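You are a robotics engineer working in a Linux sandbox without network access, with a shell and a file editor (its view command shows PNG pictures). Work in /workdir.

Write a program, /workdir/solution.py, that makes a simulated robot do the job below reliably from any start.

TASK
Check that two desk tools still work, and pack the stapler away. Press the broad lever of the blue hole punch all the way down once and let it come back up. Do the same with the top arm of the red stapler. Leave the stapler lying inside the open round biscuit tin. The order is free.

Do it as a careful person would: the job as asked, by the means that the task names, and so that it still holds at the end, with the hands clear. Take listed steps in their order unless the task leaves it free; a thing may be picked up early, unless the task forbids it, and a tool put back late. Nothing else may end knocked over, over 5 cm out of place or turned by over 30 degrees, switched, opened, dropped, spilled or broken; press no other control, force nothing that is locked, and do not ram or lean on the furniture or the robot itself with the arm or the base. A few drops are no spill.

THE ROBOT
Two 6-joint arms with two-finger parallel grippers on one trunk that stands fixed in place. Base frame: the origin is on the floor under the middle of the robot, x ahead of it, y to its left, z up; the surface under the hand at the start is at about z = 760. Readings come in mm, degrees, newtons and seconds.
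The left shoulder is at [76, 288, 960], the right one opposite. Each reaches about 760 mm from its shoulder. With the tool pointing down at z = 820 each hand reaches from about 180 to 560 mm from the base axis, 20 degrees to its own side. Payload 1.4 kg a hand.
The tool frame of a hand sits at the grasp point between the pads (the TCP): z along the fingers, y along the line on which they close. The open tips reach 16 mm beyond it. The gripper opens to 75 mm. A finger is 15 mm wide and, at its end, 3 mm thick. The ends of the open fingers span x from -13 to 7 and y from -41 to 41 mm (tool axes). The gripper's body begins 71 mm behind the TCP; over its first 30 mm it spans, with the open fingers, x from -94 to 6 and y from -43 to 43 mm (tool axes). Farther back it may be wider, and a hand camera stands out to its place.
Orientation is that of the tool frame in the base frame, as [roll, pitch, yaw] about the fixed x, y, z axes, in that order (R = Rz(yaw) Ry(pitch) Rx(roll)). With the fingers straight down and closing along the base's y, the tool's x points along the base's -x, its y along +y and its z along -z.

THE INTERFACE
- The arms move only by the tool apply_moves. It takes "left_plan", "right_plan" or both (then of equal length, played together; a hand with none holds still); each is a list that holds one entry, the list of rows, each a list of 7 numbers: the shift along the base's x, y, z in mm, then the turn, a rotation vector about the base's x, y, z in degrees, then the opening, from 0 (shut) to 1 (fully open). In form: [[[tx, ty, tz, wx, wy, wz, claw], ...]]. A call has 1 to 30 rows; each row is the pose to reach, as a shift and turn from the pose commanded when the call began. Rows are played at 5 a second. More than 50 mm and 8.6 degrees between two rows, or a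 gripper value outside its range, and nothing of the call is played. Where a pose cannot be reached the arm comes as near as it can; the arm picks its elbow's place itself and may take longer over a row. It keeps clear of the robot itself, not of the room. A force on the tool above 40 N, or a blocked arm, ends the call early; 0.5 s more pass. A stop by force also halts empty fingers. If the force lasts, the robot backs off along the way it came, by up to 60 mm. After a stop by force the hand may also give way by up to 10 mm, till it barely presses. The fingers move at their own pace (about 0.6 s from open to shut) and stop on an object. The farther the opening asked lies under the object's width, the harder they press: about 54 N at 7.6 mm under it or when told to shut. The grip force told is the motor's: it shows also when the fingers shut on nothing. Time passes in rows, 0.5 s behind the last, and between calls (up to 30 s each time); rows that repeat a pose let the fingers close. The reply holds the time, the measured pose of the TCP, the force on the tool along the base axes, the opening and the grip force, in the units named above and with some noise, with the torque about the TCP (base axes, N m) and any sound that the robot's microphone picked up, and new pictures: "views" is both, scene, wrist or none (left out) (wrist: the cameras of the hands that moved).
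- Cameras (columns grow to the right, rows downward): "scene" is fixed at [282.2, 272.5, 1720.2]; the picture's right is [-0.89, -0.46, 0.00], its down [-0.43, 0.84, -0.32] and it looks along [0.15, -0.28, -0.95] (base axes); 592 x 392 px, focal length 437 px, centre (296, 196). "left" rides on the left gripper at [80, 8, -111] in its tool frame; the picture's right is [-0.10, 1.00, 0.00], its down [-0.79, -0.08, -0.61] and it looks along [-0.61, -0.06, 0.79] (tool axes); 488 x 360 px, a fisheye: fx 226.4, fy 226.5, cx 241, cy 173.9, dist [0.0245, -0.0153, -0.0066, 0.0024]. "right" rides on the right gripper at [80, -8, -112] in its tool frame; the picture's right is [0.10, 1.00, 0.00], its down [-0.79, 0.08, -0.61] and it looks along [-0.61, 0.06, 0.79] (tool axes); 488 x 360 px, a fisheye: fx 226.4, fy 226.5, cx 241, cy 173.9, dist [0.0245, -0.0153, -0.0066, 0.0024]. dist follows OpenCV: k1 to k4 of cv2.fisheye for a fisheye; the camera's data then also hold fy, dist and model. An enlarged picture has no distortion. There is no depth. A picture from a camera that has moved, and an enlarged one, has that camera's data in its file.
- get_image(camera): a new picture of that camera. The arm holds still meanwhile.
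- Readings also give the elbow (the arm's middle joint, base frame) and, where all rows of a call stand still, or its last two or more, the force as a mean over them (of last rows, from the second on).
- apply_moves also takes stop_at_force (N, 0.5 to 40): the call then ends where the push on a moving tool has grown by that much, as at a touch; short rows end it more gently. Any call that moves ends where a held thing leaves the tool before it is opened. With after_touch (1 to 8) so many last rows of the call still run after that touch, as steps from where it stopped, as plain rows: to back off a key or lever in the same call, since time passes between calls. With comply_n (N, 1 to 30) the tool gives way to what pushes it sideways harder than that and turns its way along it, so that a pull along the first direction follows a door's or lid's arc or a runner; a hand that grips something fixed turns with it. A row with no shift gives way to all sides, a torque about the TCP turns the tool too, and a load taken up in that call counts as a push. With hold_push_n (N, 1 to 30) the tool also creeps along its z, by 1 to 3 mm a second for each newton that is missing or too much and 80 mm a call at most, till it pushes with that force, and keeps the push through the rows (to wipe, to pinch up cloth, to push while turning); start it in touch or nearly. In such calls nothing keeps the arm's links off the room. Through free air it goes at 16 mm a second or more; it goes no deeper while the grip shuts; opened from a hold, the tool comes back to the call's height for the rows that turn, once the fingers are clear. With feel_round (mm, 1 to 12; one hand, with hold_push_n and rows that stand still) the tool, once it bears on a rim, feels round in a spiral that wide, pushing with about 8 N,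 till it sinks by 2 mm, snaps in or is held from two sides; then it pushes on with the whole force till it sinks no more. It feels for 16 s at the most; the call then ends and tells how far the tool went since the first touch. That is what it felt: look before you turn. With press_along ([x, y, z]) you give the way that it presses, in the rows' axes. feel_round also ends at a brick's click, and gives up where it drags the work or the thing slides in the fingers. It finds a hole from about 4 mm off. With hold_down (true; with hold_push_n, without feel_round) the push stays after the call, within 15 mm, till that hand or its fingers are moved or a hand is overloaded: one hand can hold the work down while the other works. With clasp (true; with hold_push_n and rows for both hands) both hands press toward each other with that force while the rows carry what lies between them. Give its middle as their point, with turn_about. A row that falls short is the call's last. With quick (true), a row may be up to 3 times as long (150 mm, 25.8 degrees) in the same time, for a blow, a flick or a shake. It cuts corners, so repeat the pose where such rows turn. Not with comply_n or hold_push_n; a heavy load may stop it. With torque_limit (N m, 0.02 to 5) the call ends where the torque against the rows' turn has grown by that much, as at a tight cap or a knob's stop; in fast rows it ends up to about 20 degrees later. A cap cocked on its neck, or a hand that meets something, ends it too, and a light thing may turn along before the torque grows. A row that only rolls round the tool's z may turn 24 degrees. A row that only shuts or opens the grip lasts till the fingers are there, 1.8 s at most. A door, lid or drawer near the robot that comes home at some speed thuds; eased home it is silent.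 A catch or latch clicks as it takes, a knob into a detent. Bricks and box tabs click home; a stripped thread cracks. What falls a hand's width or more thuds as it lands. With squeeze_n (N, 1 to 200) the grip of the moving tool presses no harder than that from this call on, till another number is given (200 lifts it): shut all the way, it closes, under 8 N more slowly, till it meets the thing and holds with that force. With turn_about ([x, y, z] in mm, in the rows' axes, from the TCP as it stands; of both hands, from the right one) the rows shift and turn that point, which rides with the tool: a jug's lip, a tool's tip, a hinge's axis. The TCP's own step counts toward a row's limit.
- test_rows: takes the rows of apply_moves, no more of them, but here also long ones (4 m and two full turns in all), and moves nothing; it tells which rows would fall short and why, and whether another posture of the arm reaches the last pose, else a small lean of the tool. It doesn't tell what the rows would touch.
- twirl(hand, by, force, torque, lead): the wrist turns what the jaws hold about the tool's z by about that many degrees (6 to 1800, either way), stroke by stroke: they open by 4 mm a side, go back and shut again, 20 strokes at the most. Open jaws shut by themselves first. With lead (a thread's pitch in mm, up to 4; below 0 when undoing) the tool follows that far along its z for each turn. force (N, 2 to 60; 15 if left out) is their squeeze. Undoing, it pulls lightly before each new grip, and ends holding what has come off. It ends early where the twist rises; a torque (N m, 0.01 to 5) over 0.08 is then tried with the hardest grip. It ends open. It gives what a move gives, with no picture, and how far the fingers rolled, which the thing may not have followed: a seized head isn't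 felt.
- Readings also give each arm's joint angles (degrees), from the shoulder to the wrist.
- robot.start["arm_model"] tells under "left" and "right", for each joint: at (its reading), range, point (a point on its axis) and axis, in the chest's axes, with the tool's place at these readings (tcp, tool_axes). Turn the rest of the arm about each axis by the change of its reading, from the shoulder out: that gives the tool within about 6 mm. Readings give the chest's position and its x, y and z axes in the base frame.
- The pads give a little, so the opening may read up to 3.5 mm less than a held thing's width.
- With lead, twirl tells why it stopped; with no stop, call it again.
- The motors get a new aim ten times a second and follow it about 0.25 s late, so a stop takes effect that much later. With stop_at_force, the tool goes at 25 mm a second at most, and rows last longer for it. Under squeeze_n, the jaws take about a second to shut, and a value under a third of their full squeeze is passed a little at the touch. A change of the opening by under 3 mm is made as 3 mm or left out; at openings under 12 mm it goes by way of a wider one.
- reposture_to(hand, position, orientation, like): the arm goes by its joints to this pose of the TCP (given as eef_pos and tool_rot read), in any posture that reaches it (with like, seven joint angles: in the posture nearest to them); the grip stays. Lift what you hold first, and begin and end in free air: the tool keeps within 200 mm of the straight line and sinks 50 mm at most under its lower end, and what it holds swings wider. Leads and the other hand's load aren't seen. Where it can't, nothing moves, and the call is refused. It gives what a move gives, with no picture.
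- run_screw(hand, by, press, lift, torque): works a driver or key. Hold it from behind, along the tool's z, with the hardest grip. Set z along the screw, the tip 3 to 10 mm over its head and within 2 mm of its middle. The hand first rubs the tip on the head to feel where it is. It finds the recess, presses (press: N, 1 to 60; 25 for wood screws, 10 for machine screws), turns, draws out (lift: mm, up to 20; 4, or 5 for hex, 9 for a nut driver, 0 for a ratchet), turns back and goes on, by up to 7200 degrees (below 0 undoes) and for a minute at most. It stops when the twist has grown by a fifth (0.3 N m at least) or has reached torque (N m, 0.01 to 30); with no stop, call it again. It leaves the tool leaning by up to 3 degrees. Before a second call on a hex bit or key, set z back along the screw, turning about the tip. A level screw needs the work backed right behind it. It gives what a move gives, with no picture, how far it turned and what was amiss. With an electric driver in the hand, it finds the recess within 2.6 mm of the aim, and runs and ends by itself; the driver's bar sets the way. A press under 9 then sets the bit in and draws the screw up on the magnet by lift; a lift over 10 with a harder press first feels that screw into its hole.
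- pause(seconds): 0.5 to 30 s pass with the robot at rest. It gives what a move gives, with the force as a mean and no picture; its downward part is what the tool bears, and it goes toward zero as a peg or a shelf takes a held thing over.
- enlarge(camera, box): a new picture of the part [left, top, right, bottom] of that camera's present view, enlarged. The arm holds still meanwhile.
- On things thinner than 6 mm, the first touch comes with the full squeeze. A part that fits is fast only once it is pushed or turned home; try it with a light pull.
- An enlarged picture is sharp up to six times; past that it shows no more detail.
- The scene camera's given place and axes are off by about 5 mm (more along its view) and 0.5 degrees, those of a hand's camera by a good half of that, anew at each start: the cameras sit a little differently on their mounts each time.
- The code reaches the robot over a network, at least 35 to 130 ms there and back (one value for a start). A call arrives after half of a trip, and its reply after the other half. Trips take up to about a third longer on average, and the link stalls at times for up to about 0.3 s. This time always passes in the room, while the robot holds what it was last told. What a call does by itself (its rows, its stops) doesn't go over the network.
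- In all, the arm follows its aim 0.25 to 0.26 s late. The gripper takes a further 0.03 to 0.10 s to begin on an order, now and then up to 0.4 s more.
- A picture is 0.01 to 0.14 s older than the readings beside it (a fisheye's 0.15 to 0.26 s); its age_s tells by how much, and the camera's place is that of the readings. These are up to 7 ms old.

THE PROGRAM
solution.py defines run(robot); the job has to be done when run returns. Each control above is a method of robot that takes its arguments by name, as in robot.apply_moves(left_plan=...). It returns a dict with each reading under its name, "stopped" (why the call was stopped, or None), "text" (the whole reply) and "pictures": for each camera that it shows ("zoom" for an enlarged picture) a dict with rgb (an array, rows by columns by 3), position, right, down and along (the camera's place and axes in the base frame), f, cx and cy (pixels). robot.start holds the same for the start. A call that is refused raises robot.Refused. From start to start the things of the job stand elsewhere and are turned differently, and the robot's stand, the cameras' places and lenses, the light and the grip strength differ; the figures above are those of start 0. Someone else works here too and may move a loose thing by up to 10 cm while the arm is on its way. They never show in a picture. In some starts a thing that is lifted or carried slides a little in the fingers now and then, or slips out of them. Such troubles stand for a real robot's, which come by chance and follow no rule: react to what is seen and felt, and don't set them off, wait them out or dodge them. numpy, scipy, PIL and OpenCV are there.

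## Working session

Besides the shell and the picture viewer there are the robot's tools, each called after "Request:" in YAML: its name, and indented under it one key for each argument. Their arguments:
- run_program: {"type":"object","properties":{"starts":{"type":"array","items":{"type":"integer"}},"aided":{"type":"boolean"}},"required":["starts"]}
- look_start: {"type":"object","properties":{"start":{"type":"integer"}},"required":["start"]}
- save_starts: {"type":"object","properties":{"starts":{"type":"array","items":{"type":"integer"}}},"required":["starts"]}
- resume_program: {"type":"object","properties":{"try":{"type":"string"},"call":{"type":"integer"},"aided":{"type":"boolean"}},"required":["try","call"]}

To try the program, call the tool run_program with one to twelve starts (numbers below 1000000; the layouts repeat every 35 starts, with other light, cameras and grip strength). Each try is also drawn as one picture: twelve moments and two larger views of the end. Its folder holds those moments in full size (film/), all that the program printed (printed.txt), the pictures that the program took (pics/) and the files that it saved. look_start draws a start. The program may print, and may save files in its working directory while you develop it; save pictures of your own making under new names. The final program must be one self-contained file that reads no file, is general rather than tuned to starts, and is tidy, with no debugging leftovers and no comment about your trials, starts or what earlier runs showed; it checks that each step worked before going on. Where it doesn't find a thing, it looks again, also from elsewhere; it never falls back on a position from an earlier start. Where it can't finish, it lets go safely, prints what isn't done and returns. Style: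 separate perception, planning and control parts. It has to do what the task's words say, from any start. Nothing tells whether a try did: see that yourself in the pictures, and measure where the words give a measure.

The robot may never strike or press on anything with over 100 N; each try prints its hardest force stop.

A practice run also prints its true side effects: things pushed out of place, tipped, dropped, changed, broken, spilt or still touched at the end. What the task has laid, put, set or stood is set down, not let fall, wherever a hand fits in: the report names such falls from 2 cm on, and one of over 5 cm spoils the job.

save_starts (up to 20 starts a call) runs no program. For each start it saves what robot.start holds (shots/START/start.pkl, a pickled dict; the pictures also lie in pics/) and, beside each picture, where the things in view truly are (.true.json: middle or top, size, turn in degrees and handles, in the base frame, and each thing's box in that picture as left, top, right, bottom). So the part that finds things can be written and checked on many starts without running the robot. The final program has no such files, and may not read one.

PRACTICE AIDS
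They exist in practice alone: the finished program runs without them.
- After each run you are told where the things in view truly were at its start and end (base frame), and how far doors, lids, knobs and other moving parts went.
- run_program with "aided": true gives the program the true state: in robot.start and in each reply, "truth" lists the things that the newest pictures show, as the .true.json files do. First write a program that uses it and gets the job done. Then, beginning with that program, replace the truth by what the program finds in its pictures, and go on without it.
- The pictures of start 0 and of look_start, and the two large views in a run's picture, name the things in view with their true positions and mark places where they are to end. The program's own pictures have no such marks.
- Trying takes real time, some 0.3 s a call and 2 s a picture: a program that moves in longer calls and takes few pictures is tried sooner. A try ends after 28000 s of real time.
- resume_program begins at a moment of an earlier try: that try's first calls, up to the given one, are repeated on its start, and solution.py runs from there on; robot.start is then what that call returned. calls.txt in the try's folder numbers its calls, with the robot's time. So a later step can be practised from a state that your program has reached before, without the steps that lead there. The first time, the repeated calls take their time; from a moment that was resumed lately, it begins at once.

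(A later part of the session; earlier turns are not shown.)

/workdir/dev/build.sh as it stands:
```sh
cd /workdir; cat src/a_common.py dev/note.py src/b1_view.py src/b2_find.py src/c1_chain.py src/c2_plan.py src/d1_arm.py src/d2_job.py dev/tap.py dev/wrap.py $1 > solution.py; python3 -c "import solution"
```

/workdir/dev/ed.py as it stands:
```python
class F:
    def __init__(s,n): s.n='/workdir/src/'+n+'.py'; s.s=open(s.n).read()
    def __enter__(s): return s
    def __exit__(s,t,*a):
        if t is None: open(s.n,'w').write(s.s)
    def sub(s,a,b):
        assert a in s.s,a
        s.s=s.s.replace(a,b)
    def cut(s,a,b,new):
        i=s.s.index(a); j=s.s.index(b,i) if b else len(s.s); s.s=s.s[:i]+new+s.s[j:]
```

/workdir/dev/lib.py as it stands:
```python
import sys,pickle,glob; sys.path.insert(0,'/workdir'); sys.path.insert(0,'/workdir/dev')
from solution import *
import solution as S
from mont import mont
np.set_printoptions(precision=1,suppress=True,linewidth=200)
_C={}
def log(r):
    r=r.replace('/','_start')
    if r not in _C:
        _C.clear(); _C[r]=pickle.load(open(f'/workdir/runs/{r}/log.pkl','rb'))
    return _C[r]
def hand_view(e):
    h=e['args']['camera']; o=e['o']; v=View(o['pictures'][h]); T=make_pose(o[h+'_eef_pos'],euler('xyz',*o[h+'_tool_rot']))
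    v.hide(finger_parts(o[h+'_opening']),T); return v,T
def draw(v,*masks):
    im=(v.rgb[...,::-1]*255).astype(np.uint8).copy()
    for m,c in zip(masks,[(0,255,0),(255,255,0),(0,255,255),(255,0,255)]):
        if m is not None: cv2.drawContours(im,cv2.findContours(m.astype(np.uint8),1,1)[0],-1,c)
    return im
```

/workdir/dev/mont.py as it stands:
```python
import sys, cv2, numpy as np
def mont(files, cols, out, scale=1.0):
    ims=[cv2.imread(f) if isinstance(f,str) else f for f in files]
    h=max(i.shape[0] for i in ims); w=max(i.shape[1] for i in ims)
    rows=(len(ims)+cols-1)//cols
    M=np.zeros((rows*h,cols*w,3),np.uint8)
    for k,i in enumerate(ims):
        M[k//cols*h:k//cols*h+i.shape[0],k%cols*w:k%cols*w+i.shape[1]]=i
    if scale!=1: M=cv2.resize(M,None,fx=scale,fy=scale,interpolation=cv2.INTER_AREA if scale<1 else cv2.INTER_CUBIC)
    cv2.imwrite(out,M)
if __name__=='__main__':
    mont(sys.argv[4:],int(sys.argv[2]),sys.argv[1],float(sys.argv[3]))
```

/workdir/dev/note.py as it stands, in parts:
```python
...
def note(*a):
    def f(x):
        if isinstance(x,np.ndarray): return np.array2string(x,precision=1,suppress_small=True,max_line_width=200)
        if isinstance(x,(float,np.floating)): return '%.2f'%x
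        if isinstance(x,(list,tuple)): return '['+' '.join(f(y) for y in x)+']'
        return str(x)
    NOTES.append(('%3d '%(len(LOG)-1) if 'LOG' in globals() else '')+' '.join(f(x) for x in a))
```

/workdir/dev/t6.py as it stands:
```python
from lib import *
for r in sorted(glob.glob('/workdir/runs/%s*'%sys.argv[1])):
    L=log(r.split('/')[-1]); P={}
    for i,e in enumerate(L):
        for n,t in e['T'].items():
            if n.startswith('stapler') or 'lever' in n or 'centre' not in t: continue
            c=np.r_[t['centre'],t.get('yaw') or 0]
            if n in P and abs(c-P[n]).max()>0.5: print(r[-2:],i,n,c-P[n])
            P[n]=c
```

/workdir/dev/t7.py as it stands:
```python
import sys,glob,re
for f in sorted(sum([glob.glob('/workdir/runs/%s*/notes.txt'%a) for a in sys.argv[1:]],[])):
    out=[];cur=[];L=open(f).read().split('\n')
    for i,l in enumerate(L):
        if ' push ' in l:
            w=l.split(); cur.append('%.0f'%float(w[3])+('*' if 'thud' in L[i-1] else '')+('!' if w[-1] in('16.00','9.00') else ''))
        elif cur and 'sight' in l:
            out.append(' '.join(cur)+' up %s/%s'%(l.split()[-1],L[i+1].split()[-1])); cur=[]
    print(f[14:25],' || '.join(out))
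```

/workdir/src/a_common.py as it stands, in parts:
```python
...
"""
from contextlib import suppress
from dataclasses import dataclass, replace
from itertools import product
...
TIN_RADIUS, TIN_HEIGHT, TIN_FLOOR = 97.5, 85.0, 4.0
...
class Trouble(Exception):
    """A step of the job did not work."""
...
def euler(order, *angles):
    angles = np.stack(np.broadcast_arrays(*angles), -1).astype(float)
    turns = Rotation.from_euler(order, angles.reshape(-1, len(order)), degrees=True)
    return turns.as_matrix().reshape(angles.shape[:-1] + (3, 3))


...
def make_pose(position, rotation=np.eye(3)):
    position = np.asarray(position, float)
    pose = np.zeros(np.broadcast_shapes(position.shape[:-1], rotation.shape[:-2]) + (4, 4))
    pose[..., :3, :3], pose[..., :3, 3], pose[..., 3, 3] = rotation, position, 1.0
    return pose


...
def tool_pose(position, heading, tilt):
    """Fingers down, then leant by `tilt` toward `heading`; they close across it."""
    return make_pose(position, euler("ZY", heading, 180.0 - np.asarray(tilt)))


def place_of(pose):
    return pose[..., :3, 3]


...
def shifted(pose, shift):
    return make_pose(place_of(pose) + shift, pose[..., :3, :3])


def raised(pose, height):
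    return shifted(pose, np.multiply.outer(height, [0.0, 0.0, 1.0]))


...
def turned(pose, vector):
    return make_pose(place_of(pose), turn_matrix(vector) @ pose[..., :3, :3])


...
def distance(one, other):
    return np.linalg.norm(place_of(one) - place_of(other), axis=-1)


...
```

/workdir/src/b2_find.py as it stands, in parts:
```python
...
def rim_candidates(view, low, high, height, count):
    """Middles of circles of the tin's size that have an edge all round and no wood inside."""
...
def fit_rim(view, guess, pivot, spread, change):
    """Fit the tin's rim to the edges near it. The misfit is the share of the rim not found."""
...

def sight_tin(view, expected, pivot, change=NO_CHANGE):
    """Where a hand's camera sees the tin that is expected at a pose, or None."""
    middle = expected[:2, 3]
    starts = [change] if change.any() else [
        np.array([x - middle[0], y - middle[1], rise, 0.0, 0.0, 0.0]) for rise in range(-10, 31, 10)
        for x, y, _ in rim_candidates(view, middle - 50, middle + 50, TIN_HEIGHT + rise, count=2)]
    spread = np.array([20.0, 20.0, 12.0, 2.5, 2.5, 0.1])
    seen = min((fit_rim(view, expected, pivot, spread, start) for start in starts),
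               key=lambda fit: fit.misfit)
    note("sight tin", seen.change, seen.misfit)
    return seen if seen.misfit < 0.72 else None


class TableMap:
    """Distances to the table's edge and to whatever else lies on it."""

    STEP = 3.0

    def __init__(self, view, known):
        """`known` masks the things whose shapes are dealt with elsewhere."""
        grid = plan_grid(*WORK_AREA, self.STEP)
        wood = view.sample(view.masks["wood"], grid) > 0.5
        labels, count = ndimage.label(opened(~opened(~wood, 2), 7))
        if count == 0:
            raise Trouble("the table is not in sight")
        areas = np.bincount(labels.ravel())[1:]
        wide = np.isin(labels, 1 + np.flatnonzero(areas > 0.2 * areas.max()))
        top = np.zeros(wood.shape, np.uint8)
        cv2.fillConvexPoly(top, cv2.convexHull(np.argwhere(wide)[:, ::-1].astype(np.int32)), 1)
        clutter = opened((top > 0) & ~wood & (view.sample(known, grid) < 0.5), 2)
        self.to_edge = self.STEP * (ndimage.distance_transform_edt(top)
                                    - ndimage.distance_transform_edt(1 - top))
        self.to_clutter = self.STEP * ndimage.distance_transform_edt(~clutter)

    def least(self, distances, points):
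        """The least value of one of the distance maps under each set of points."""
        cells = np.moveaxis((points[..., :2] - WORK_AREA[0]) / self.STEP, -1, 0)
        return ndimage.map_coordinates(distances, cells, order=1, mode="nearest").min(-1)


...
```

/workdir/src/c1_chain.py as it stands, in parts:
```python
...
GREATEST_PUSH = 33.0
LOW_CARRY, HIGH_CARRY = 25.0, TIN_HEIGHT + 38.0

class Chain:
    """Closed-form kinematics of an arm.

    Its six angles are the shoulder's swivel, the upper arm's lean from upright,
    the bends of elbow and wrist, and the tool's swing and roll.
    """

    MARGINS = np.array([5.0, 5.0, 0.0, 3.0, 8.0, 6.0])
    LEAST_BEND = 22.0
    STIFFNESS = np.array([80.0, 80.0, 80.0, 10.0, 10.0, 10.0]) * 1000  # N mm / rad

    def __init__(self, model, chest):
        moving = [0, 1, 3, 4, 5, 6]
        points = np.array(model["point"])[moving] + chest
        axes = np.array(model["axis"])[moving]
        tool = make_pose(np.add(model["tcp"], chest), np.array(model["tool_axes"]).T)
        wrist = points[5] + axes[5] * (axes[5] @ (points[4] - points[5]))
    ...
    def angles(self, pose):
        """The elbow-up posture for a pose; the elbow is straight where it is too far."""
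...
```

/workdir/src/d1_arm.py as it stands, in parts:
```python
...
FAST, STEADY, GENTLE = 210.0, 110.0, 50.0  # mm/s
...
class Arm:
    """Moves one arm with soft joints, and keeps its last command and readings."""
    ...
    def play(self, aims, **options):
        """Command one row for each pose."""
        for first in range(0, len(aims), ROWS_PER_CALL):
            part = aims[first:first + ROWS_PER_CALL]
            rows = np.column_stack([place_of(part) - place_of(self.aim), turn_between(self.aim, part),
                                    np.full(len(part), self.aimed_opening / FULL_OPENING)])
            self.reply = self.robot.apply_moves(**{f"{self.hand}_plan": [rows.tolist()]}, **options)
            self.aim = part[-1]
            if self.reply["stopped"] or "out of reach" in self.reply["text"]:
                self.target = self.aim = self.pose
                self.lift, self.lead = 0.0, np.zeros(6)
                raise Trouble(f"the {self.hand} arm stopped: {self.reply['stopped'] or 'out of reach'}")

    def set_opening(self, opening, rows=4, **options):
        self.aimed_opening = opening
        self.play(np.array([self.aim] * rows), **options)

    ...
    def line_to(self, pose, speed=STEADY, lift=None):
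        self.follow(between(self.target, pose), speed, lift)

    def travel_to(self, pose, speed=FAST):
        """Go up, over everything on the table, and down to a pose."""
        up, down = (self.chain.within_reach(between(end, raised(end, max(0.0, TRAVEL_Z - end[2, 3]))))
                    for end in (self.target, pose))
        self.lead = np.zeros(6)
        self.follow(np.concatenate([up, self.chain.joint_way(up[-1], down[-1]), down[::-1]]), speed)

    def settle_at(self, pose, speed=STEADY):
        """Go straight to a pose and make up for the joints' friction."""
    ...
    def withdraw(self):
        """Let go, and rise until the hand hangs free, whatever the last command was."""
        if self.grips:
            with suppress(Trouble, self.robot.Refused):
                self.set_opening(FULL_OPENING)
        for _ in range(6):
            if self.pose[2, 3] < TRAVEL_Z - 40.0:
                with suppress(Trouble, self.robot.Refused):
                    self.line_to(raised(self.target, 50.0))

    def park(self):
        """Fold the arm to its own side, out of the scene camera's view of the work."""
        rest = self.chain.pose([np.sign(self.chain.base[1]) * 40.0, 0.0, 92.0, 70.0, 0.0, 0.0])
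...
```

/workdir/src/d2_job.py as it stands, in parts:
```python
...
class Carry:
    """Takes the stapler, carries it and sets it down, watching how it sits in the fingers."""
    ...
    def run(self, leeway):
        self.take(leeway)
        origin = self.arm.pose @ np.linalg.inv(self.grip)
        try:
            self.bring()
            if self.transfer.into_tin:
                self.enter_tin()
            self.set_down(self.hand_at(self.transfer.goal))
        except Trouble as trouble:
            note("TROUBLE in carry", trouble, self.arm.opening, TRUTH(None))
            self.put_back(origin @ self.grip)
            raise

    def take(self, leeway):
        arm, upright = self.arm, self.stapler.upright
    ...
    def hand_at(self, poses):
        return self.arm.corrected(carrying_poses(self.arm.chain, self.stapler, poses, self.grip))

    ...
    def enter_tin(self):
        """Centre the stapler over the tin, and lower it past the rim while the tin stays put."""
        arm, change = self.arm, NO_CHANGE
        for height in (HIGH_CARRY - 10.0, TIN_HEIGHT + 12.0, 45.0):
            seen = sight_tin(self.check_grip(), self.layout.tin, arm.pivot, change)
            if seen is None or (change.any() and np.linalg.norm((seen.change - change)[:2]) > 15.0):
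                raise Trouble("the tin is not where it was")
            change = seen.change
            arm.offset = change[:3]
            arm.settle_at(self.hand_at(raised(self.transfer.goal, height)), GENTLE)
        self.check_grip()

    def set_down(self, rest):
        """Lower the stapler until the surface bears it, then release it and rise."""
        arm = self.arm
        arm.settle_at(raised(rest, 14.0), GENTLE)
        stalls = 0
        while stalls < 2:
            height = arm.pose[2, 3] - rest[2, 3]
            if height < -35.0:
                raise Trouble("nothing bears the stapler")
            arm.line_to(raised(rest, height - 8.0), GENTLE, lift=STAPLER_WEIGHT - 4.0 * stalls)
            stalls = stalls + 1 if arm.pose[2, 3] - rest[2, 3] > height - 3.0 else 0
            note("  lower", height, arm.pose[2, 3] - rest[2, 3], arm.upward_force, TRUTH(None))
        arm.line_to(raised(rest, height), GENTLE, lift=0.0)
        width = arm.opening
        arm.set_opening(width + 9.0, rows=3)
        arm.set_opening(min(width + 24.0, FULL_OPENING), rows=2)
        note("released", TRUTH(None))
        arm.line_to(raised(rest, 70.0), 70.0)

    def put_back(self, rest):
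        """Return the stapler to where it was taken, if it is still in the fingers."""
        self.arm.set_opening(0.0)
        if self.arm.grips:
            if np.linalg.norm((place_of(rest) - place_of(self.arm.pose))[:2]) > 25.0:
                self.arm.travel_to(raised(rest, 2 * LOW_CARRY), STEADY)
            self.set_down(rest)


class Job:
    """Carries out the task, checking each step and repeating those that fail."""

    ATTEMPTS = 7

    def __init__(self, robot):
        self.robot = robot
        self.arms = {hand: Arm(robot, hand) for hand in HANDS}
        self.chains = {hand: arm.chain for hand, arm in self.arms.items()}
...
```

```bash
cd /workdir/dev && python3 - <<'E'
from ed import *
with F('b2_find') as f:
    f.cut("def sight_tin(","class TableMap",'''def sight_tin(view, expected, pivot, change):
    """Where a hand's camera sees the tin that is expected at a pose, or None."""
    middle = expected[:2, 3] + change[:2]
    starts = [np.array([*(rim - place_of(expected))[:2], rise, 0.0, 0.0, 0.0]) for rise in range(-10, 31, 10)
              for rim in rim_candidates(view, middle - 50, middle + 50, TIN_HEIGHT + rise, count=2)]
    spread = np.array([20.0, 20.0, 12.0, 2.5, 2.5, 0.1])
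    seen = min((fit_rim(view, expected, pivot, spread, start) for start in [change, *starts]),
               key=lambda fit: fit.misfit)
    note("sight tin", seen.change, seen.misfit)
    return seen if seen.misfit < 0.72 else None


''')
with F('c1_chain') as f:
    f.sub("TIN_HEIGHT + 38.0","TIN_HEIGHT + 52.0")
with F('d1_arm') as f:
    f.sub('''if self.reply["stopped"] or "out of reach" in self.reply["text"]:''','''if self.reply["stopped"]:''')
    f.sub('''{self.reply['stopped'] or 'out of reach'}''','''{self.reply['stopped']}''')
with F('d2_job') as f:
    f.sub('''                self.enter_tin()
            self.set_down(self.hand_at(self.transfer.goal))
''','''                self.enter_tin()
''')
    f.sub('''            self.put_back(origin @ self.grip)
            raise
''','''            self.put_back(origin @ self.grip)
            raise
        self.set_down(self.hand_at(self.transfer.goal))
''')
    f.sub('''(HIGH_CARRY - 10.0, TIN_HEIGHT + 12.0, 45.0)''','''(TIN_HEIGHT + 30.0, TIN_HEIGHT + 14.0, 45.0)''')
    f.cut('''        self.arm.set_opening(0.0)
        if self.arm.grips:''','class Job','''        arm = self.arm
        arm.set_opening(0.0)
        if arm.grips:
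            if np.linalg.norm((place_of(rest) - place_of(arm.pose))[:2]) > 25.0:
                above = raised(rest, HIGH_CARRY)
                arm.settle_at(raised(arm.target, above[2, 3] - arm.target[2, 3]))
                arm.travel_to(above, STEADY)
            self.set_down(rest)


''')
E
cat > hook3.py <<'E'
def _run(robot):
    a=Arm(robot,'right'); a.travel_to(tool_pose([480,-300,900],0,0))
    def go(rows):
        o=robot.apply_moves(right_plan=[[list(r)+[1] for r in rows]]); print(o['t'],o['right_eef_pos'],o['right_tool_rot'],o['stopped'],[l[:260] for l in o['text'].split('\n') if 'reach' in l])
    go([[0]*6])
    go([[25*i,0,0,0,0,0] for i in range(1,9)])
    go([[0]*6]*2)
    go([[-25*i,0,0,0,0,0] for i in range(1,9)])
    go([[25*i,0,0,0,0,0] for i in [*range(1,13),*range(11,-1,-1)]])
    go([[0,0,25*i,0,0,0] for i in range(1,11)])
    go([[0,0,-25*i,0,0,0] for i in range(1,11)])
E
sh build.sh dev/hook3.py
```

```text
(no output)
```

Request:
run_program:
  starts: [0]
  aided: true

```text
start 0: the program ran to its end; ended at 12 s after 8 calls; force stops 0; side effects: none; picture: runs/014_start0/film.png
truly, at the start (base frame, mm): hole punch lever middle [530.0, 0.0, 818.0], turned to -0.0 degrees (shut 0.0, open 16.0); stapler arm middle [505.0, -152.0, 801.0], turned to -0.0 degrees (shut 0.0, open 9.0); stapler middle [506.0, -151.0, 776.0], turned -153.0 degrees; biscuit tin middle [499.0, 232.0, 802.0], turned 10.0 degrees; hole punch middle [540.0, 0.0, 779.0], turned -90.0 degrees; grey board middle [745.0, -155.0, 761.0], turned -4.0 degrees; ruler middle [730.0, -560.0, 761.0], turned -88.0 degrees
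truly, at the end (base frame, mm): hole punch lever middle [530.0, 0.0, 818.0], turned to -0.0 degrees (shut 0.0, open 16.0); stapler arm middle [505.0, -152.0, 801.0], turned to -0.0 degrees (shut 0.0, open 9.0); stapler middle [506.0, -151.0, 776.0], turned -153.0 degrees; biscuit tin middle [499.0, 232.0, 802.0], turned 10.0 degrees; grey board middle [745.0, -155.0, 761.0], turned -4.0 degrees; hole punch middle [540.0, 0.0, 779.0], turned -90.0 degrees; ruler middle [730.0, -560.0, 761.0], turned -88.0 degrees; iron weight middle [878.0, -288.0, 799.0], turned -90.0 degrees; eraser middle [730.0, 10.0, 766.0], turned -65.0 degrees; pencil middle [785.0, 25.0, 764.0], turned -96.0 degrees
truly, parts that move: hole punch lever turns from 0 (shut) to 16 (open) degrees: -0 at the start, -0 to -0 on the way, -0 at the end; stapler arm turns from 0 (shut) to 9 (open) degrees: -0 at the start, -0 to -0 on the way, -0 at the end
2.5 [480.1, -300.0, 903.3] [179.8, 0.4, -179.9] None []
3.6 [539.2, -300.7, 904.3] [179.8, 6.9, 180.0] None ['right hand out of reach, approached as far as the arm can: row 2 (row 2: joint 4 at its end (1 is at the shoulder); short by 18.0 mm and 0.0 degrees)']
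4.5 [540.5, -300.2, 899.4] [179.8, 6.7, 180.0] None []
6.7 [316.0, -298.8, 901.0] [179.8, -0.1, -180.0] None []
9.1 [536.8, -297.9, 904.9] [179.8, 6.5, 180.0] None ['right hand out of reach, approached as far as the arm can: row 9 (row 9: joint 4 at its end (1 is at the shoulder); short by 23.0 mm and 0.0 degrees)']
9.8 [534.5, -297.7, 899.0] [179.8, 5.4, 180.0] None ['right hand out of reach, approached as far as the arm can: row 1 (row 1: joint 4 at its end (1 is at the shoulder); short by 17.0 mm and 0.0 degrees)']
12.4 [517.2, -297.2, 763.0] [179.0, 0.2, -179.9] None []
```

```bash
cd /workdir/dev && cat > t19.py <<'E'
from lib import *
st=pickle.load(open('/workdir/shots/0/start.pkl','rb'))
m=st['arm_model']['right']; print(m['range'],m['at'])
c=Chain(m,np.array(st['chest position'])); print(c.low,c.high,c.links)
for x in (480,500,505,510,514,518,530): print(x,c.angles(tool_pose([x,-300,900],0,0)))
L=log('014/0')
for e in L: 
    o=e['o']; print(o['right_joint angles'],c.angles(make_pose(o['right_eef_pos'],euler('xyz',*o['right_tool_rot']))),o['right_force'])
L=log('013/46'); aim=make_pose(L[0]['o']['right_eef_pos'],euler('xyz',*L[0]['o']['right_tool_rot']))
for i,e in enumerate(L[:208]):
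    o=e['o']
    if 'right_plan' in e['args']:
        r=np.array(e['args']['right_plan'][0][-1]); aim=turned(shifted(aim,r[:3]),r[3:6])
        if i>183: print(i,c.angles(aim),c.angles(make_pose(o['right_eef_pos'],euler('xyz',*o['right_tool_rot']))),o['right_joint angles'])
E
python3 t19.py; grep -l "out of reach" ../runs/*/notes.txt
```

```text
[[-148.0, 173.0], [-88.0, 118.0], [0.0, 0.0], [2.0, 175.0], [-88.0, 88.0], [2.0, 178.0], [-118.0, 118.0]] [-0.2, 26.76, 0.0, 93.22, 59.6, 89.74, -0.19]
[-143.   -83.    22.   -71.2  -80.  -112. ] [168.  113.  161.2  98.8  80.  112. ] [264.  252.2  74. ]
480 [ 0.  46.6 43.7 89.7  0.   0. ]
500 [ 0.  53.8 30.7 95.5  0.   0. ]
505 [ 0.  56.  26.5 97.5  0.   0. ]
510 [ 0.  58.7 21.5 99.8  0.   0. ]
514 [  0.   61.3  16.5 102.2   0.    0. ]
518 [  0.   65.1   9.  105.9   0.    0. ]
530 [  0.  70.   0. 110.   0.   0.]
[-0.2, 26.8, 0.0, 93.2, 59.6, 89.7, -0.2] [-0.2 26.8 79.4 73.4 -0.3 -0.2] [0.4, 0.3, -0.4]
[-0.1, 46.1, 0.0, 57.5, 76.0, 89.8, -0.1] [-0.1 46.1 43.7 89.8 -0.2 -0.2] [-1.3, 0.7, 0.4]
[-0.1, 46.1, 0.0, 57.5, 76.0, 89.8, -0.1] [-0.1 46.1 43.7 89.8 -0.2 -0.2] [-0.2, -0.2, 1.6]
[-0.1, 59.6, 0.0, 31.6, 81.8, 89.8, -0.1] [-0.1 59.7 17.8 95.6 -0.2 -0.1] [-17.2, 0.2, -5.3]
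[-0.1, 60.5, 0.0, 31.2, 81.7, 89.8, -0.1] [-0.1 60.4 17.5 95.4 -0.2 -0.1] [-11.9, 0.1, -4.9]
[0.1, 9.0, 0.0, 113.2, 57.9, 89.8, 0.1] [ 0.1  9.  99.4 71.7 -0.2  0.1] [5.2, -0.6, 0.9]
[0.2, 59.2, 0.0, 32.4, 81.9, 89.8, 0.2] [ 0.2 59.3 18.5 95.8 -0.2  0.2] [-14.4, 0.7, -4.5]
[0.2, 59.8, 0.0, 32.6, 82.1, 89.8, 0.1] [ 0.2 60.  18.5 96.1 -0.2  0.2] [-10.8, 0.2, -4.8]
[0.0, 64.5, 0.0, 55.5, 59.8, 89.0, -0.1] [-0.  64.5 41.7 73.6 -1.  -0.1] [-8.7, -0.9, 35.9]
184 [51.3 54.6 21.3 68.7  1.1 -1.6] [51.1 54.9 22.1 69.9  0.7 -1.7] [51.1, 54.9, 0.0, 35.8, 56.2, 90.6, -1.7]
185 [51.3 54.6 21.3 68.7  1.1 -1.6] [51.1 54.9 22.  70.   0.6 -1.8] [51.1, 54.9, 0.0, 35.8, 56.2, 90.6, -1.8]
186 [51.4 56.1 21.1 69.1  1.2 -1.3] [51.3 56.6 21.3 70.4  1.1 -1.4] [51.2, 56.5, 0.0, 35.3, 56.5, 91.1, -1.4]
187 [51.3 56.2 21.4 69.2  0.8 -1.4] [51.2 56.6 22.3 70.2  0.9 -1.4] [51.2, 56.5, 0.0, 36.2, 56.3, 90.9, -1.5]
190 [53.5 57.3 23.3 63.6  1.8  0.6] [53.3 58.7 22.4 65.8  1.5  0.3] [53.3, 58.6, 0.0, 36.4, 52.0, 91.4, 0.2]
193 [54.  59.6 22.6 62.2  2.   1.1] [53.8 60.4 22.1 64.2  1.7  1. ] [53.8, 60.6, 0.0, 35.6, 50.6, 91.6, 1.0]
196 [53.8 65.6 22.7 60.3  2.1  1.3] [53.7 66.1 22.1 62.1  1.7  1.4] [53.8, 65.9, 0.0, 36.3, 48.1, 91.8, 1.4]
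197 [53.7 65.6 23.4 59.7  2.3  1.2] [53.7 66.  23.4 61.2  2.   1.4] [53.7, 66.1, 0.0, 37.0, 47.6, 92.0, 1.4]
200 [53.5 69.5 22.4 58.4  2.1  1.6] [53.8 68.4 22.8 59.9  2.   1.6] [53.8, 68.5, 0.0, 36.3, 46.3, 92.0, 1.6]
201 [53.3 70.8 21.8 58.6  2.   1.6] [53.7 68.8 22.  60.3  2.   1.7] [53.7, 68.8, 0.0, 35.8, 46.6, 91.9, 1.7]
202 [53.1 71.3 21.9 58.3  1.8  1.5] [53.6 68.9 21.7 60.4  1.8  1.7] [53.6, 68.8, 0.0, 35.7, 46.6, 91.9, 1.7]
203 [53.  70.1 23.7 57.   1.8  1.4] [53.5 68.9 22.  60.3  1.6  1.7] [53.5, 68.8, 0.0, 35.9, 46.5, 91.7, 1.7]
204 [53.  71.7 24.7 58.9  1.7  1.5] [53.5 68.7 22.6 59.9  1.2  1.7] [53.4, 68.7, 0.0, 36.3, 46.1, 91.2, 1.7]
205 [53.  71.2 22.9 60.1  1.7  1.5] [53.4 69.1 21.6 60.6  1.1  1.7] [53.4, 69.2, 0.0, 35.1, 47.0, 91.1, 1.7]
206 [53.  71.2 22.9 60.1  1.7  1.5] [53.4 69.2 21.  61.   1.   1.7] [53.5, 69.0, 0.0, 35.1, 47.1, 91.1, 1.7]
207 [53.  71.2 22.9 60.1  1.7  1.5] [53.5 69.1 21.2 60.9  1.1  1.6] [53.5, 69.1, 0.0, 35.1, 47.1, 91.1, 1.7]
../runs/006_start2/notes.txt
../runs/013_start46/notes.txt
../runs/014_start0/notes.txt
```

```bash
cd /workdir/dev && grep -h "out of reach" ../runs/006_start2/notes.txt | cut -c1-300; python3 - <<'E'
from ed import *
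with F('a_common') as f:
    f.sub("from contextlib import suppress\n","import re\nfrom contextlib import suppress\n")
with F('c1_chain') as f:
    f.sub("LEAST_BEND = 22.0","LEAST_BEND = 27.0")
    f.sub("MARGINS = np.array([5.0, 5.0, 0.0, 3.0, 8.0, 6.0])","MARGINS = np.array([5.0, 5.0, 0.0, 6.0, 8.0, 6.0])")
with F('d1_arm') as f:
    f.cut('''            self.aim = part[-1]
''','''    def set_opening''','''            unreached = re.search(r"out of reach.*?row (\\d+)", self.reply["text"])
            self.aim = self.pose if self.reply["stopped"] else part[int(unreached[1]) - 1 if unreached else -1]
            if self.reply["stopped"] or distance(self.aim, part[-1]) > 1.0:
                self.target, self.lift, self.lead = self.pose, 0.0, np.zeros(6)
                raise Trouble(f"the {self.hand} arm stopped: {self.reply['stopped'] or 'out of reach'}")

''')
    f.sub('''                    self.line_to(raised(self.target, 50.0))
''','''                    self.line_to(raised(self.target, 50.0))
        if distance(self.aim, self.pose) > 35.0:
            self.target = self.aim = self.pose
''')
E
sh build.sh
```

```text
 32    [call 32 t=47.3] None [right hand out of reach, approached as far as the arm can: row 11 (row 11: the arm would meet the other arm; short by 7.0 mm and 1.0 degrees)]
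```

Request:
run_program:
  starts: [46,48,49,50,51,52,53,54]
  aided: true

```text
start 46: the program ran to its end; ended at 155 s after 118 calls; force stops 0; side effects: none; picture: runs/015_start46/film.png
truly, at the start (base frame, mm): hole punch lever middle [430.0, -50.0, 818.0], turned to -0.0 degrees (shut 0.0, open 16.0); stapler arm middle [411.0, -281.0, 801.0], turned to -0.0 degrees (shut 0.0, open 9.0); stapler middle [412.0, -282.0, 776.0], turned 113.0 degrees; biscuit tin middle [427.0, 151.0, 802.0], turned -174.0 degrees; lid middle [420.0, 430.0, 777.0], turned -90.0 degrees; hole punch middle [440.0, -50.0, 779.0], turned -90.0 degrees; glue pot middle [655.0, 335.0, 783.0], turned -90.0 degrees; grey board middle [645.0, -205.0, 761.0], turned -4.0 degrees; bone folder middle [654.0, 152.0, 763.0], turned -78.0 degrees; sponge middle [665.0, 480.0, 775.0]; eraser middle [630.0, -40.0, 766.0], turned -65.0 degrees; iron weight middle [778.0, -338.0, 799.0], turned -90.0 degrees; foil sheet middle [774.0, 315.0, 761.0], its own corners [[726.0, 390.0, 761.0], [723.0, 241.0, 760.0], [823.0, 239.0, 760.0], [825.0, 389.0, 761.0]], 100% lying open; ruler middle [630.0, -610.0, 761.0], turned -88.0 degrees; pencil middle [685.0, -25.0, 764.0], turned -96.0 degrees; cotton rag middle [646.0, 624.0, 770.0], its own corners [[684.0, 668.0, 761.0], [737.0, 605.0, 761.0], [581.0, 543.0, 761.0], [607.0, 651.0, 765.0]], 64% lying open
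truly, at the end (base frame, mm): hole punch lever middle [430.0, -50.0, 818.0], turned to -0.0 degrees (shut 0.0, open 16.0); stapler arm middle [427.0, 157.0, 805.0], turned to -0.0 degrees (shut 0.0, open 9.0); stapler middle [428.0, 158.0, 780.0], turned -130.0 degrees; biscuit tin middle [427.0, 151.0, 802.0], turned -174.0 degrees; lid middle [420.0, 430.0, 777.0], turned -90.0 degrees; ruler middle [630.0, -610.0, 761.0], turned -88.0 degrees; sponge middle [665.0, 480.0, 775.0]; cotton rag middle [646.0, 624.0, 770.0], its own corners [[684.0, 668.0, 761.0], [737.0, 605.0, 761.0], [581.0, 543.0, 761.0], [607.0, 651.0, 765.0]], 64% lying open
truly, parts that move: hole punch lever turns from 0 (shut) to 16 (open) degrees: -0 at the start, -0 to 16 on the way, -0 at the end; stapler arm turns from 0 (shut) to 9 (open) degrees: -0 at the start, -0 to 9 on the way, -0 at the end
Done.

start 48: the program ran to its end; ended at 196 s after 152 calls; force stops 0; side effects: none; picture: runs/015_start48/film.png
truly, at the start (base frame, mm): hole punch lever middle [480.0, -100.0, 818.0], turned to -0.0 degrees (shut 0.0, open 16.0); stapler arm middle [443.0, -307.0, 801.0], turned to -0.0 degrees (shut 0.0, open 9.0); stapler middle [442.0, -306.0, 776.0], turned -32.0 degrees; biscuit tin middle [543.0, 102.0, 802.0], turned -82.0 degrees; lid middle [470.0, 380.0, 777.0], turned -90.0 degrees; hole punch middle [490.0, -100.0, 779.0], turned -90.0 degrees
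truly, at the end (base frame, mm): hole punch lever middle [480.0, -100.0, 818.0], turned to -0.0 degrees (shut 0.0, open 16.0); stapler arm middle [544.0, 105.0, 805.0], turned to -0.0 degrees (shut 0.0, open 9.0); stapler middle [546.0, 104.0, 780.0], turned 159.0 degrees; biscuit tin middle [543.0, 102.0, 802.0], turned -82.0 degrees; lid middle [470.0, 380.0, 777.0], turned -90.0 degrees
truly, parts that move: hole punch lever turns from 0 (shut) to 16 (open) degrees: -0 at the start, -0 to 16 on the way, -0 at the end; stapler arm turns from 0 (shut) to 9 (open) degrees: -0 at the start, -0 to 9 on the way, -0 at the end; front board turns from 90 (shut) to 0 (open) degrees: 0 at the start, 0 to 0 on the way, 0 at the end; cover spine turns from 90 (shut) to 0 (open) degrees: -0 at the start, -0 to -0 on the way, -0 at the end
Done.

start 49: the program ran to its end; ended at 164 s after 132 calls; force stops 0; side effects: none; picture: runs/015_start49/film.png
truly, at the start (base frame, mm): hole punch lever middle [480.0, -100.0, 818.0], turned to -0.0 degrees (shut 0.0, open 16.0); stapler arm middle [517.0, -268.0, 801.0], turned to -0.0 degrees (shut 0.0, open 9.0); stapler middle [517.0, -269.0, 776.0], turned 95.0 degrees; biscuit tin middle [430.0, 98.0, 802.0], turned 3.0 degrees; lid middle [470.0, 380.0, 777.0], turned -90.0 degrees; hole punch middle [490.0, -100.0, 779.0], turned -90.0 degrees
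truly, at the end (base frame, mm): hole punch lever middle [480.0, -100.0, 818.0], turned to -0.0 degrees (shut 0.0, open 16.0); stapler arm middle [427.0, 102.0, 805.0], turned to -0.0 degrees (shut 0.0, open 9.0); stapler middle [428.0, 103.0, 780.0], turned -130.0 degrees; biscuit tin middle [430.0, 98.0, 802.0], turned 3.0 degrees; lid middle [470.0, 380.0, 777.0], turned -90.0 degrees
truly, parts that move: hole punch lever turns from 0 (shut) to 16 (open) degrees: -0 at the start, -0 to 16 on the way, -0 at the end; stapler arm turns from 0 (shut) to 9 (open) degrees: -0 at the start, -0 to 9 on the way, -0 at the end; press platen slides from 0 (shut) to 65 (open) mm: 0 at the start, 0 to 0 on the way, 0 at the end
Setback: the stapler is not where it was.
Done.

start 50: the program ran to its end; ended at 207 s after 154 calls; force stops 0; side effects: none; picture: runs/015_start50/film.png
truly, at the start (base frame, mm): hole punch lever middle [530.0, -50.0, 818.0], turned to -0.0 degrees (shut 0.0, open 16.0); stapler arm middle [541.0, -200.0, 801.0], turned to -0.0 degrees (shut 0.0, open 9.0); stapler middle [540.0, -201.0, 776.0], turned 32.0 degrees; biscuit tin middle [521.0, 162.0, 802.0], turned -167.0 degrees; lid middle [520.0, 430.0, 777.0], turned -90.0 degrees; hole punch middle [540.0, -50.0, 779.0], turned -90.0 degrees; glue pot middle [755.0, 335.0, 783.0], turned -90.0 degrees; grey board middle [745.0, -205.0, 761.0], turned -4.0 degrees; bone folder middle [754.0, 152.0, 763.0], turned -78.0 degrees; sponge middle [765.0, 480.0, 775.0]; eraser middle [730.0, -40.0, 766.0], turned -65.0 degrees
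truly, at the end (base frame, mm): hole punch lever middle [530.0, -50.0, 818.0], turned to -0.0 degrees (shut 0.0, open 16.0); stapler arm middle [521.0, 165.0, 805.0], turned to -0.0 degrees (shut 0.0, open 9.0); stapler middle [522.0, 165.0, 780.0], turned 161.0 degrees; biscuit tin middle [521.0, 162.0, 802.0], turned -167.0 degrees; lid middle [520.0, 430.0, 777.0], turned -90.0 degrees
truly, parts that move: hole punch lever turns from 0 (shut) to 16 (open) degrees: -0 at the start, -0 to 16 on the way, -0 at the end; stapler arm turns from 0 (shut) to 9 (open) degrees: -0 at the start, -0 to 9 on the way, -0 at the end
Done.

start 51: the program ran to its end; ended at 210 s after 157 calls; force stops 0; side effects: none; picture: runs/015_start51/film.png
truly, at the start (base frame, mm): hole punch lever middle [480.0, -50.0, 818.0], turned to -0.0 degrees (shut 0.0, open 16.0); stapler arm middle [494.0, -245.0, 801.0], turned to -0.0 degrees (shut 0.0, open 9.0); stapler middle [494.0, -244.0, 776.0], turned -74.0 degrees; biscuit tin middle [454.0, 203.0, 802.0], turned -82.0 degrees; lid middle [470.0, 430.0, 777.0], turned -90.0 degrees; hole punch middle [490.0, -50.0, 779.0], turned -90.0 degrees; glue pot middle [705.0, 335.0, 783.0], turned -90.0 degrees; grey board middle [695.0, -205.0, 761.0], turned -4.0 degrees; bone folder middle [704.0, 152.0, 763.0], turned -78.0 degrees; sponge middle [715.0, 480.0, 775.0]; eraser middle [680.0, -40.0, 766.0], turned -65.0 degrees; ruler middle [680.0, -610.0, 761.0], turned -88.0 degrees; iron weight middle [828.0, -338.0, 799.0], turned -90.0 degrees; foil sheet middle [824.0, 315.0, 761.0], its own corners [[776.0, 390.0, 761.0], [773.0, 241.0, 760.0], [873.0, 239.0, 760.0], [875.0, 389.0, 761.0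]], 100% lying open
truly, at the end (base frame, mm): hole punch lever middle [480.0, -50.0, 818.0], turned to -0.0 degrees (shut 0.0, open 16.0); stapler arm middle [456.0, 203.0, 805.0], turned to -0.0 degrees (shut 0.0, open 9.0); stapler middle [458.0, 203.0, 780.0], turned 170.0 degrees; biscuit tin middle [454.0, 203.0, 802.0], turned -82.0 degrees; lid middle [470.0, 430.0, 777.0], turned -90.0 degrees
truly, parts that move: hole punch lever turns from 0 (shut) to 16 (open) degrees: -0 at the start, -0 to 16 on the way, -0 at the end; stapler arm turns from 0 (shut) to 9 (open) degrees: -0 at the start, -0 to 9 on the way, -0 at the end
Done.

start 52: the program ran to its end; ended at 207 s after 157 calls; force stops 0; side effects: none; picture: runs/015_start52/film.png
truly, at the start (base frame, mm): hole punch lever middle [480.0, -50.0, 818.0], turned to -0.0 degrees (shut 0.0, open 16.0); stapler arm middle [588.0, -207.0, 801.0], turned to -0.0 degrees (shut 0.0, open 9.0); stapler middle [588.0, -206.0, 776.0], turned -102.0 degrees; biscuit tin middle [496.0, 189.0, 802.0], turned 80.0 degrees; lid middle [470.0, 430.0, 777.0], turned -90.0 degrees; hole punch middle [490.0, -50.0, 779.0], turned -90.0 degrees; glue pot middle [705.0, 335.0, 783.0], turned -90.0 degrees; grey board middle [695.0, -205.0, 761.0], turned -4.0 degrees; bone folder middle [704.0, 152.0, 763.0], turned -78.0 degrees; sponge middle [715.0, 480.0, 775.0]; eraser middle [680.0, -40.0, 766.0], turned -65.0 degrees; ruler middle [680.0, -610.0, 761.0], turned -88.0 degrees; iron weight middle [828.0, -338.0, 799.0], turned -90.0 degrees; foil sheet middle [824.0, 315.0, 761.0], its own corners [[776.0, 390.0, 761.0], [773.0, 241.0, 760.0], [873.0, 239.0, 760.0], [875.0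, 389.0, 761.0]], 100% lying open
truly, at the end (base frame, mm): hole punch lever middle [480.0, -50.0, 818.0], turned to -0.0 degrees (shut 0.0, open 16.0); stapler arm middle [496.0, 185.0, 805.0], turned to -0.0 degrees (shut 0.0, open 9.0); stapler middle [495.0, 185.0, 780.0], turned -12.0 degrees; biscuit tin middle [496.0, 189.0, 802.0], turned 80.0 degrees; lid middle [470.0, 430.0, 777.0], turned -90.0 degrees
truly, parts that move: hole punch lever turns from 0 (shut) to 16 (open) degrees: -0 at the start, -0 to 16 on the way, -0 at the end; stapler arm turns from 0 (shut) to 9 (open) degrees: -0 at the start, -0 to 9 on the way, -0 at the end; fifth signature turns from 0 (shut) to 175 (open) degrees: -0 at the start, -0 to -0 on the way, -0 at the end; third signature turns from 0 (shut) to 175 (open) degrees: -0 at the start, -0 to -0 on the way, -0 at the end; fourth signature turns from 0 (shut) to 175 (open) degrees: -0 at the start, -0 to -0 on the way, -0 at the end; second signature turns from 0 (shut) to 175 (open) degrees: -0 at the start, -0 to -0 on the way, -0 at the end
Done.

start 53: the program ran to its end; ended at 178 s after 138 calls; force stops 0; side effects: none; picture: runs/015_start53/film.png
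truly, at the start (base frame, mm): hole punch lever middle [480.0, -100.0, 818.0], turned to -0.0 degrees (shut 0.0, open 16.0); stapler arm middle [523.0, -306.0, 801.0], turned to -0.0 degrees (shut 0.0, open 9.0); stapler middle [523.0, -304.0, 776.0], turned -86.0 degrees; biscuit tin middle [474.0, 123.0, 802.0], turned -161.0 degrees; lid middle [470.0, 380.0, 777.0], turned -90.0 degrees; hole punch middle [490.0, -100.0, 779.0], turned -90.0 degrees
truly, at the end (base frame, mm): hole punch lever middle [480.0, -100.0, 818.0], turned to -0.0 degrees (shut 0.0, open 16.0); stapler arm middle [477.0, 128.0, 805.0], turned to -0.0 degrees (shut 0.0, open 9.0); stapler middle [478.0, 129.0, 780.0], turned -138.0 degrees; biscuit tin middle [474.0, 123.0, 802.0], turned -161.0 degrees; lid middle [470.0, 380.0, 777.0], turned -90.0 degrees
truly, parts that move: hole punch lever turns from 0 (shut) to 16 (open) degrees: -0 at the start, -0 to 16 on the way, -0 at the end; stapler arm turns from 0 (shut) to 9 (open) degrees: -0 at the start, -0 to 9 on the way, -0 at the end
Setback: the stapler is not where it was.
Done.

start 54: the program ran to its end; ended at 206 s after 153 calls; force stops 0; side effects: none; picture: runs/015_start54/film.png
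truly, at the start (base frame, mm): hole punch lever middle [480.0, 0.0, 818.0], turned to -0.0 degrees (shut 0.0, open 16.0); stapler arm middle [415.0, -195.0, 801.0], turned to -0.0 degrees (shut 0.0, open 9.0); stapler middle [415.0, -194.0, 776.0], turned -87.0 degrees; biscuit tin middle [464.0, 249.0, 802.0], turned -9.0 degrees; lid middle [470.0, 480.0, 777.0], turned -90.0 degrees; hole punch middle [490.0, 0.0, 779.0], turned -90.0 degrees; glue pot middle [705.0, 385.0, 783.0], turned -90.0 degrees; bone folder middle [704.0, 202.0, 763.0], turned -78.0 degrees; grey board middle [695.0, -155.0, 761.0], turned -4.0 degrees; ruler middle [680.0, -560.0, 761.0], turned -88.0 degrees; sponge middle [715.0, 530.0, 775.0]; eraser middle [680.0, 10.0, 766.0], turned -65.0 degrees; iron weight middle [828.0, -288.0, 799.0], turned -90.0 degrees; pencil middle [735.0, 25.0, 764.0], turned -96.0 degrees; foil sheet middle [824.0, 365.0, 761.0], its own corners [[776.0, 440.0, 761.0], [773.0, 291.0, 760.0], [873.0, 289.0, 760.0], [875.0, 439.0, 761.0]], 100% lying open
truly, at the end (base frame, mm): hole punch lever middle [480.0, 0.0, 818.0], turned to -0.0 degrees (shut 0.0, open 16.0); stapler arm middle [471.0, 249.0, 805.0], turned to -0.0 degrees (shut 0.0, open 9.0); stapler middle [469.0, 250.0, 780.0], turned -11.0 degrees; biscuit tin middle [464.0, 249.0, 802.0], turned -9.0 degrees; lid middle [470.0, 480.0, 777.0], turned -90.0 degrees; ruler middle [680.0, -560.0, 761.0], turned -88.0 degrees
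truly, parts that move: hole punch lever turns from 0 (shut) to 16 (open) degrees: -0 at the start, -0 to 16 on the way, -0 at the end; stapler arm turns from 0 (shut) to 9 (open) degrees: -0 at the start, -0 to 9 on the way, -0 at the end
Done.
```

```bash
cd /workdir/dev && python3 t6.py 015; python3 t7.py 015; grep -h -E "sight tin|SETBACK|TROUBLE" ../runs/015*/notes.txt | cut -c1-150
```

```text
48 137 foil sheet [106.  13.   0.   0.]
48 141 foil sheet [-106.  -13.    0.    0.]
48 142 foil sheet [106.  13.   0.   0.]
48 143 foil sheet [-106.  -13.    0.    0.]
48 148 foil sheet [106.  13.   0.   0.]
015_start46 5 12 19 26*! 28! up 0.38/1.09 || 5 9 16 23*! 25! up 0.25/0.31
015_start48 2 9 17 19*! 22! up 0.31/1.25 || -1 4 10 15*! 17! up 0.57/1.01
015_start49 -2 5 14 16*! 18! up 0.37/1.03 || -4 1 8 13*! 15! up 0.29/0.39
015_start50 3 10 19 23*! 25! up 0.45/1.26 || 5 11 19 23*! 24! up 0.44/0.98
015_start51 3 12 21*! 23! up 0.34/0.97 || 2 7 15 20*! 23! up 0.44/0.91
015_start52 -0 5 14 19*! 21! up 0.34/1.11 || 0 6 15 19*! 22! up 0.23/0.32
015_start53 -0 6 15 19*! 20! up 0.31/1.26 || -2 3 9 15*! 16! up 0.28/0.28
015_start54 4 14 21*! 22! up 0.34/1.14 || 2 6 12 18*! 19! up 0.26/0.25
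 94 sight tin [ 2.3 12.1 15.9  0.7 -1.8 -0. ] 0.55
 97 sight tin [ 1.6 12.3 14.8  1.  -2.1 -0. ] 0.57
100 sight tin [ 2.2 11.6 14.   1.4 -1.   0. ] 0.43
130 sight tin [-0.5 -5.1  5.7 -1.5  0.9 -0. ] 0.41
133 sight tin [-1.7 -5.5  2.3 -1.5 -0.3 -0. ] 0.51
136 sight tin [-0.9 -7.2  2.6 -0.7  0.1 -0. ] 0.47
 40 SETBACK the stapler is not where it was
107 sight tin [-8.2  6.8 -1.8 -0.7  2.3  0. ] 0.57
110 sight tin [-10.    4.7  -3.   -0.1   1.6  -0. ] 0.53
115 sight tin [-9.5  2.7 -1.8  0.   1.2 -0. ] 0.57
130 sight tin [ 4.7 12.8 -0.4 -1.6  3.2  0. ] 0.44
134 sight tin [ 4.5 10.5  0.2 -1.1  3.3  0. ] 0.45
137 sight tin [ 3.9  8.8  0.6 -1.1  3.   0. ] 0.50
134 sight tin [ 3.   4.5  3.   1.5  0.5 -0. ] 0.57
138 sight tin [ 2.   4.3  2.3  1.4  0.4 -0. ] 0.52
141 sight tin [ 2.1  4.8  2.5  1.1  0.6 -0. ] 0.52
133 sight tin [10.6  2.4 -8.2  1.7  1.8 -0. ] 0.60
138 sight tin [14.2 -5.5 -8.4  3.8  3.6  0. ] 0.47
142 sight tin [13.7 -4.4 -8.6  3.3  2.8  0. ] 0.59
 47 SETBACK the stapler is not where it was
111 sight tin [-8.6 18.5  7.2  0.8  0.   0. ] 0.54
114 sight tin [-10.1  17.2   5.7   1.5  -0.4   0. ] 0.59
117 sight tin [-10.1  13.9   5.    2.6  -0.1  -0. ] 0.52
130 sight tin [ 6.1  6.3 12.3  1.3 -3.4  0. ] 0.60
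134 sight tin [ 6.7  7.2 12.8  1.6 -2.3  0. ] 0.61
137 sight tin [ 6.6  8.2 12.9  1.3 -1.7 -0. ] 0.56
```

View /workdir/runs/015_start48/film.png

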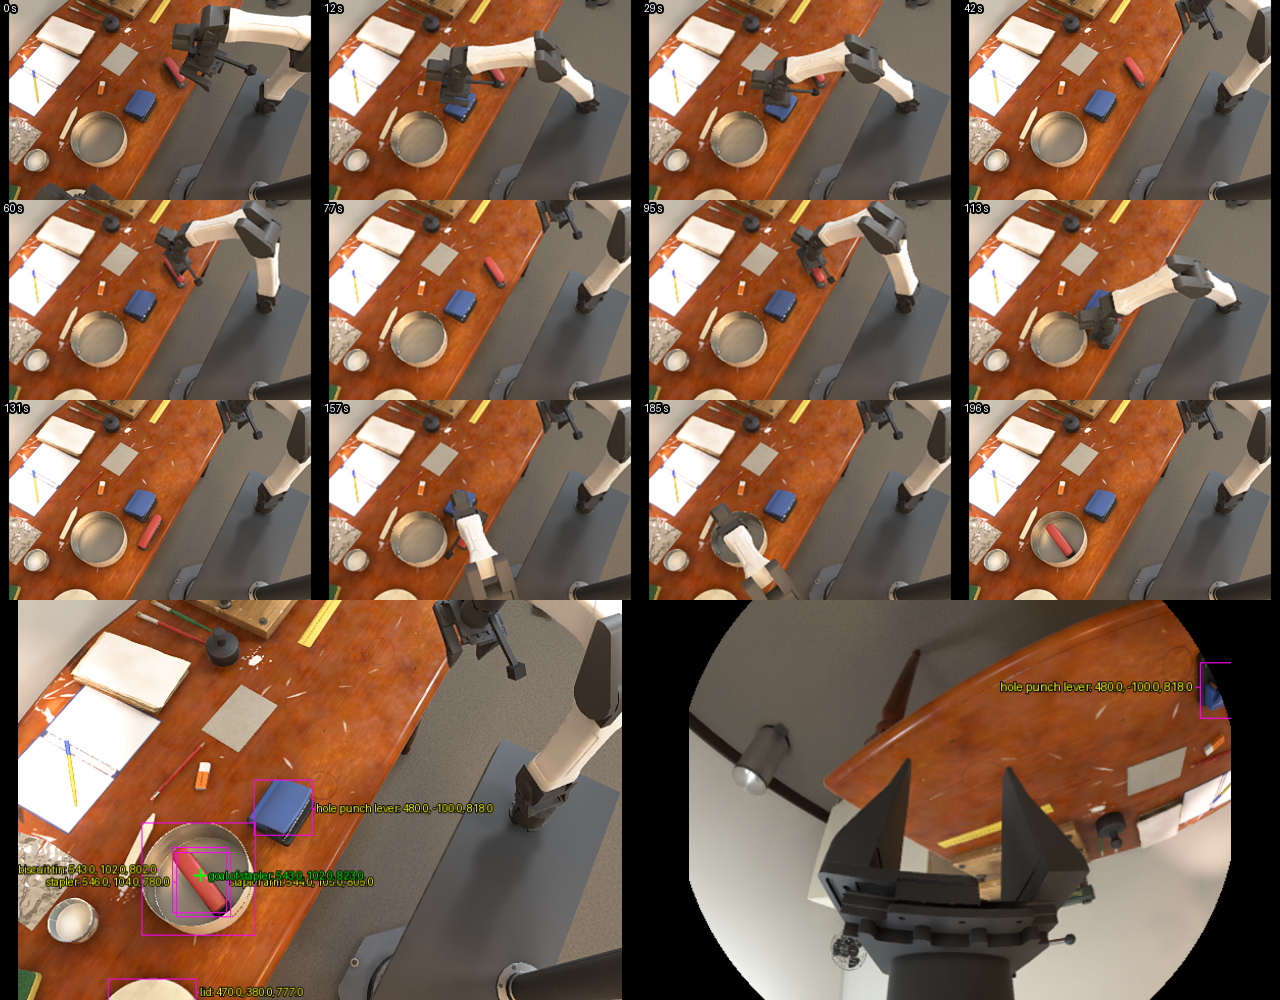

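```bash
cd /workdir/dev && cat > hook4.py <<'E'

_enter=Carry.enter_tin; _state={'n':0}
def _e(self):
    _enter(self); _state['n']+=1
    if _state['n']==1: raise Trouble('on purpose, inside the tin')
Carry.enter_tin=_e
Job.press=lambda self,kind,leeway: True
E
sh build.sh dev/hook4.py
```

```text
(no output)
```

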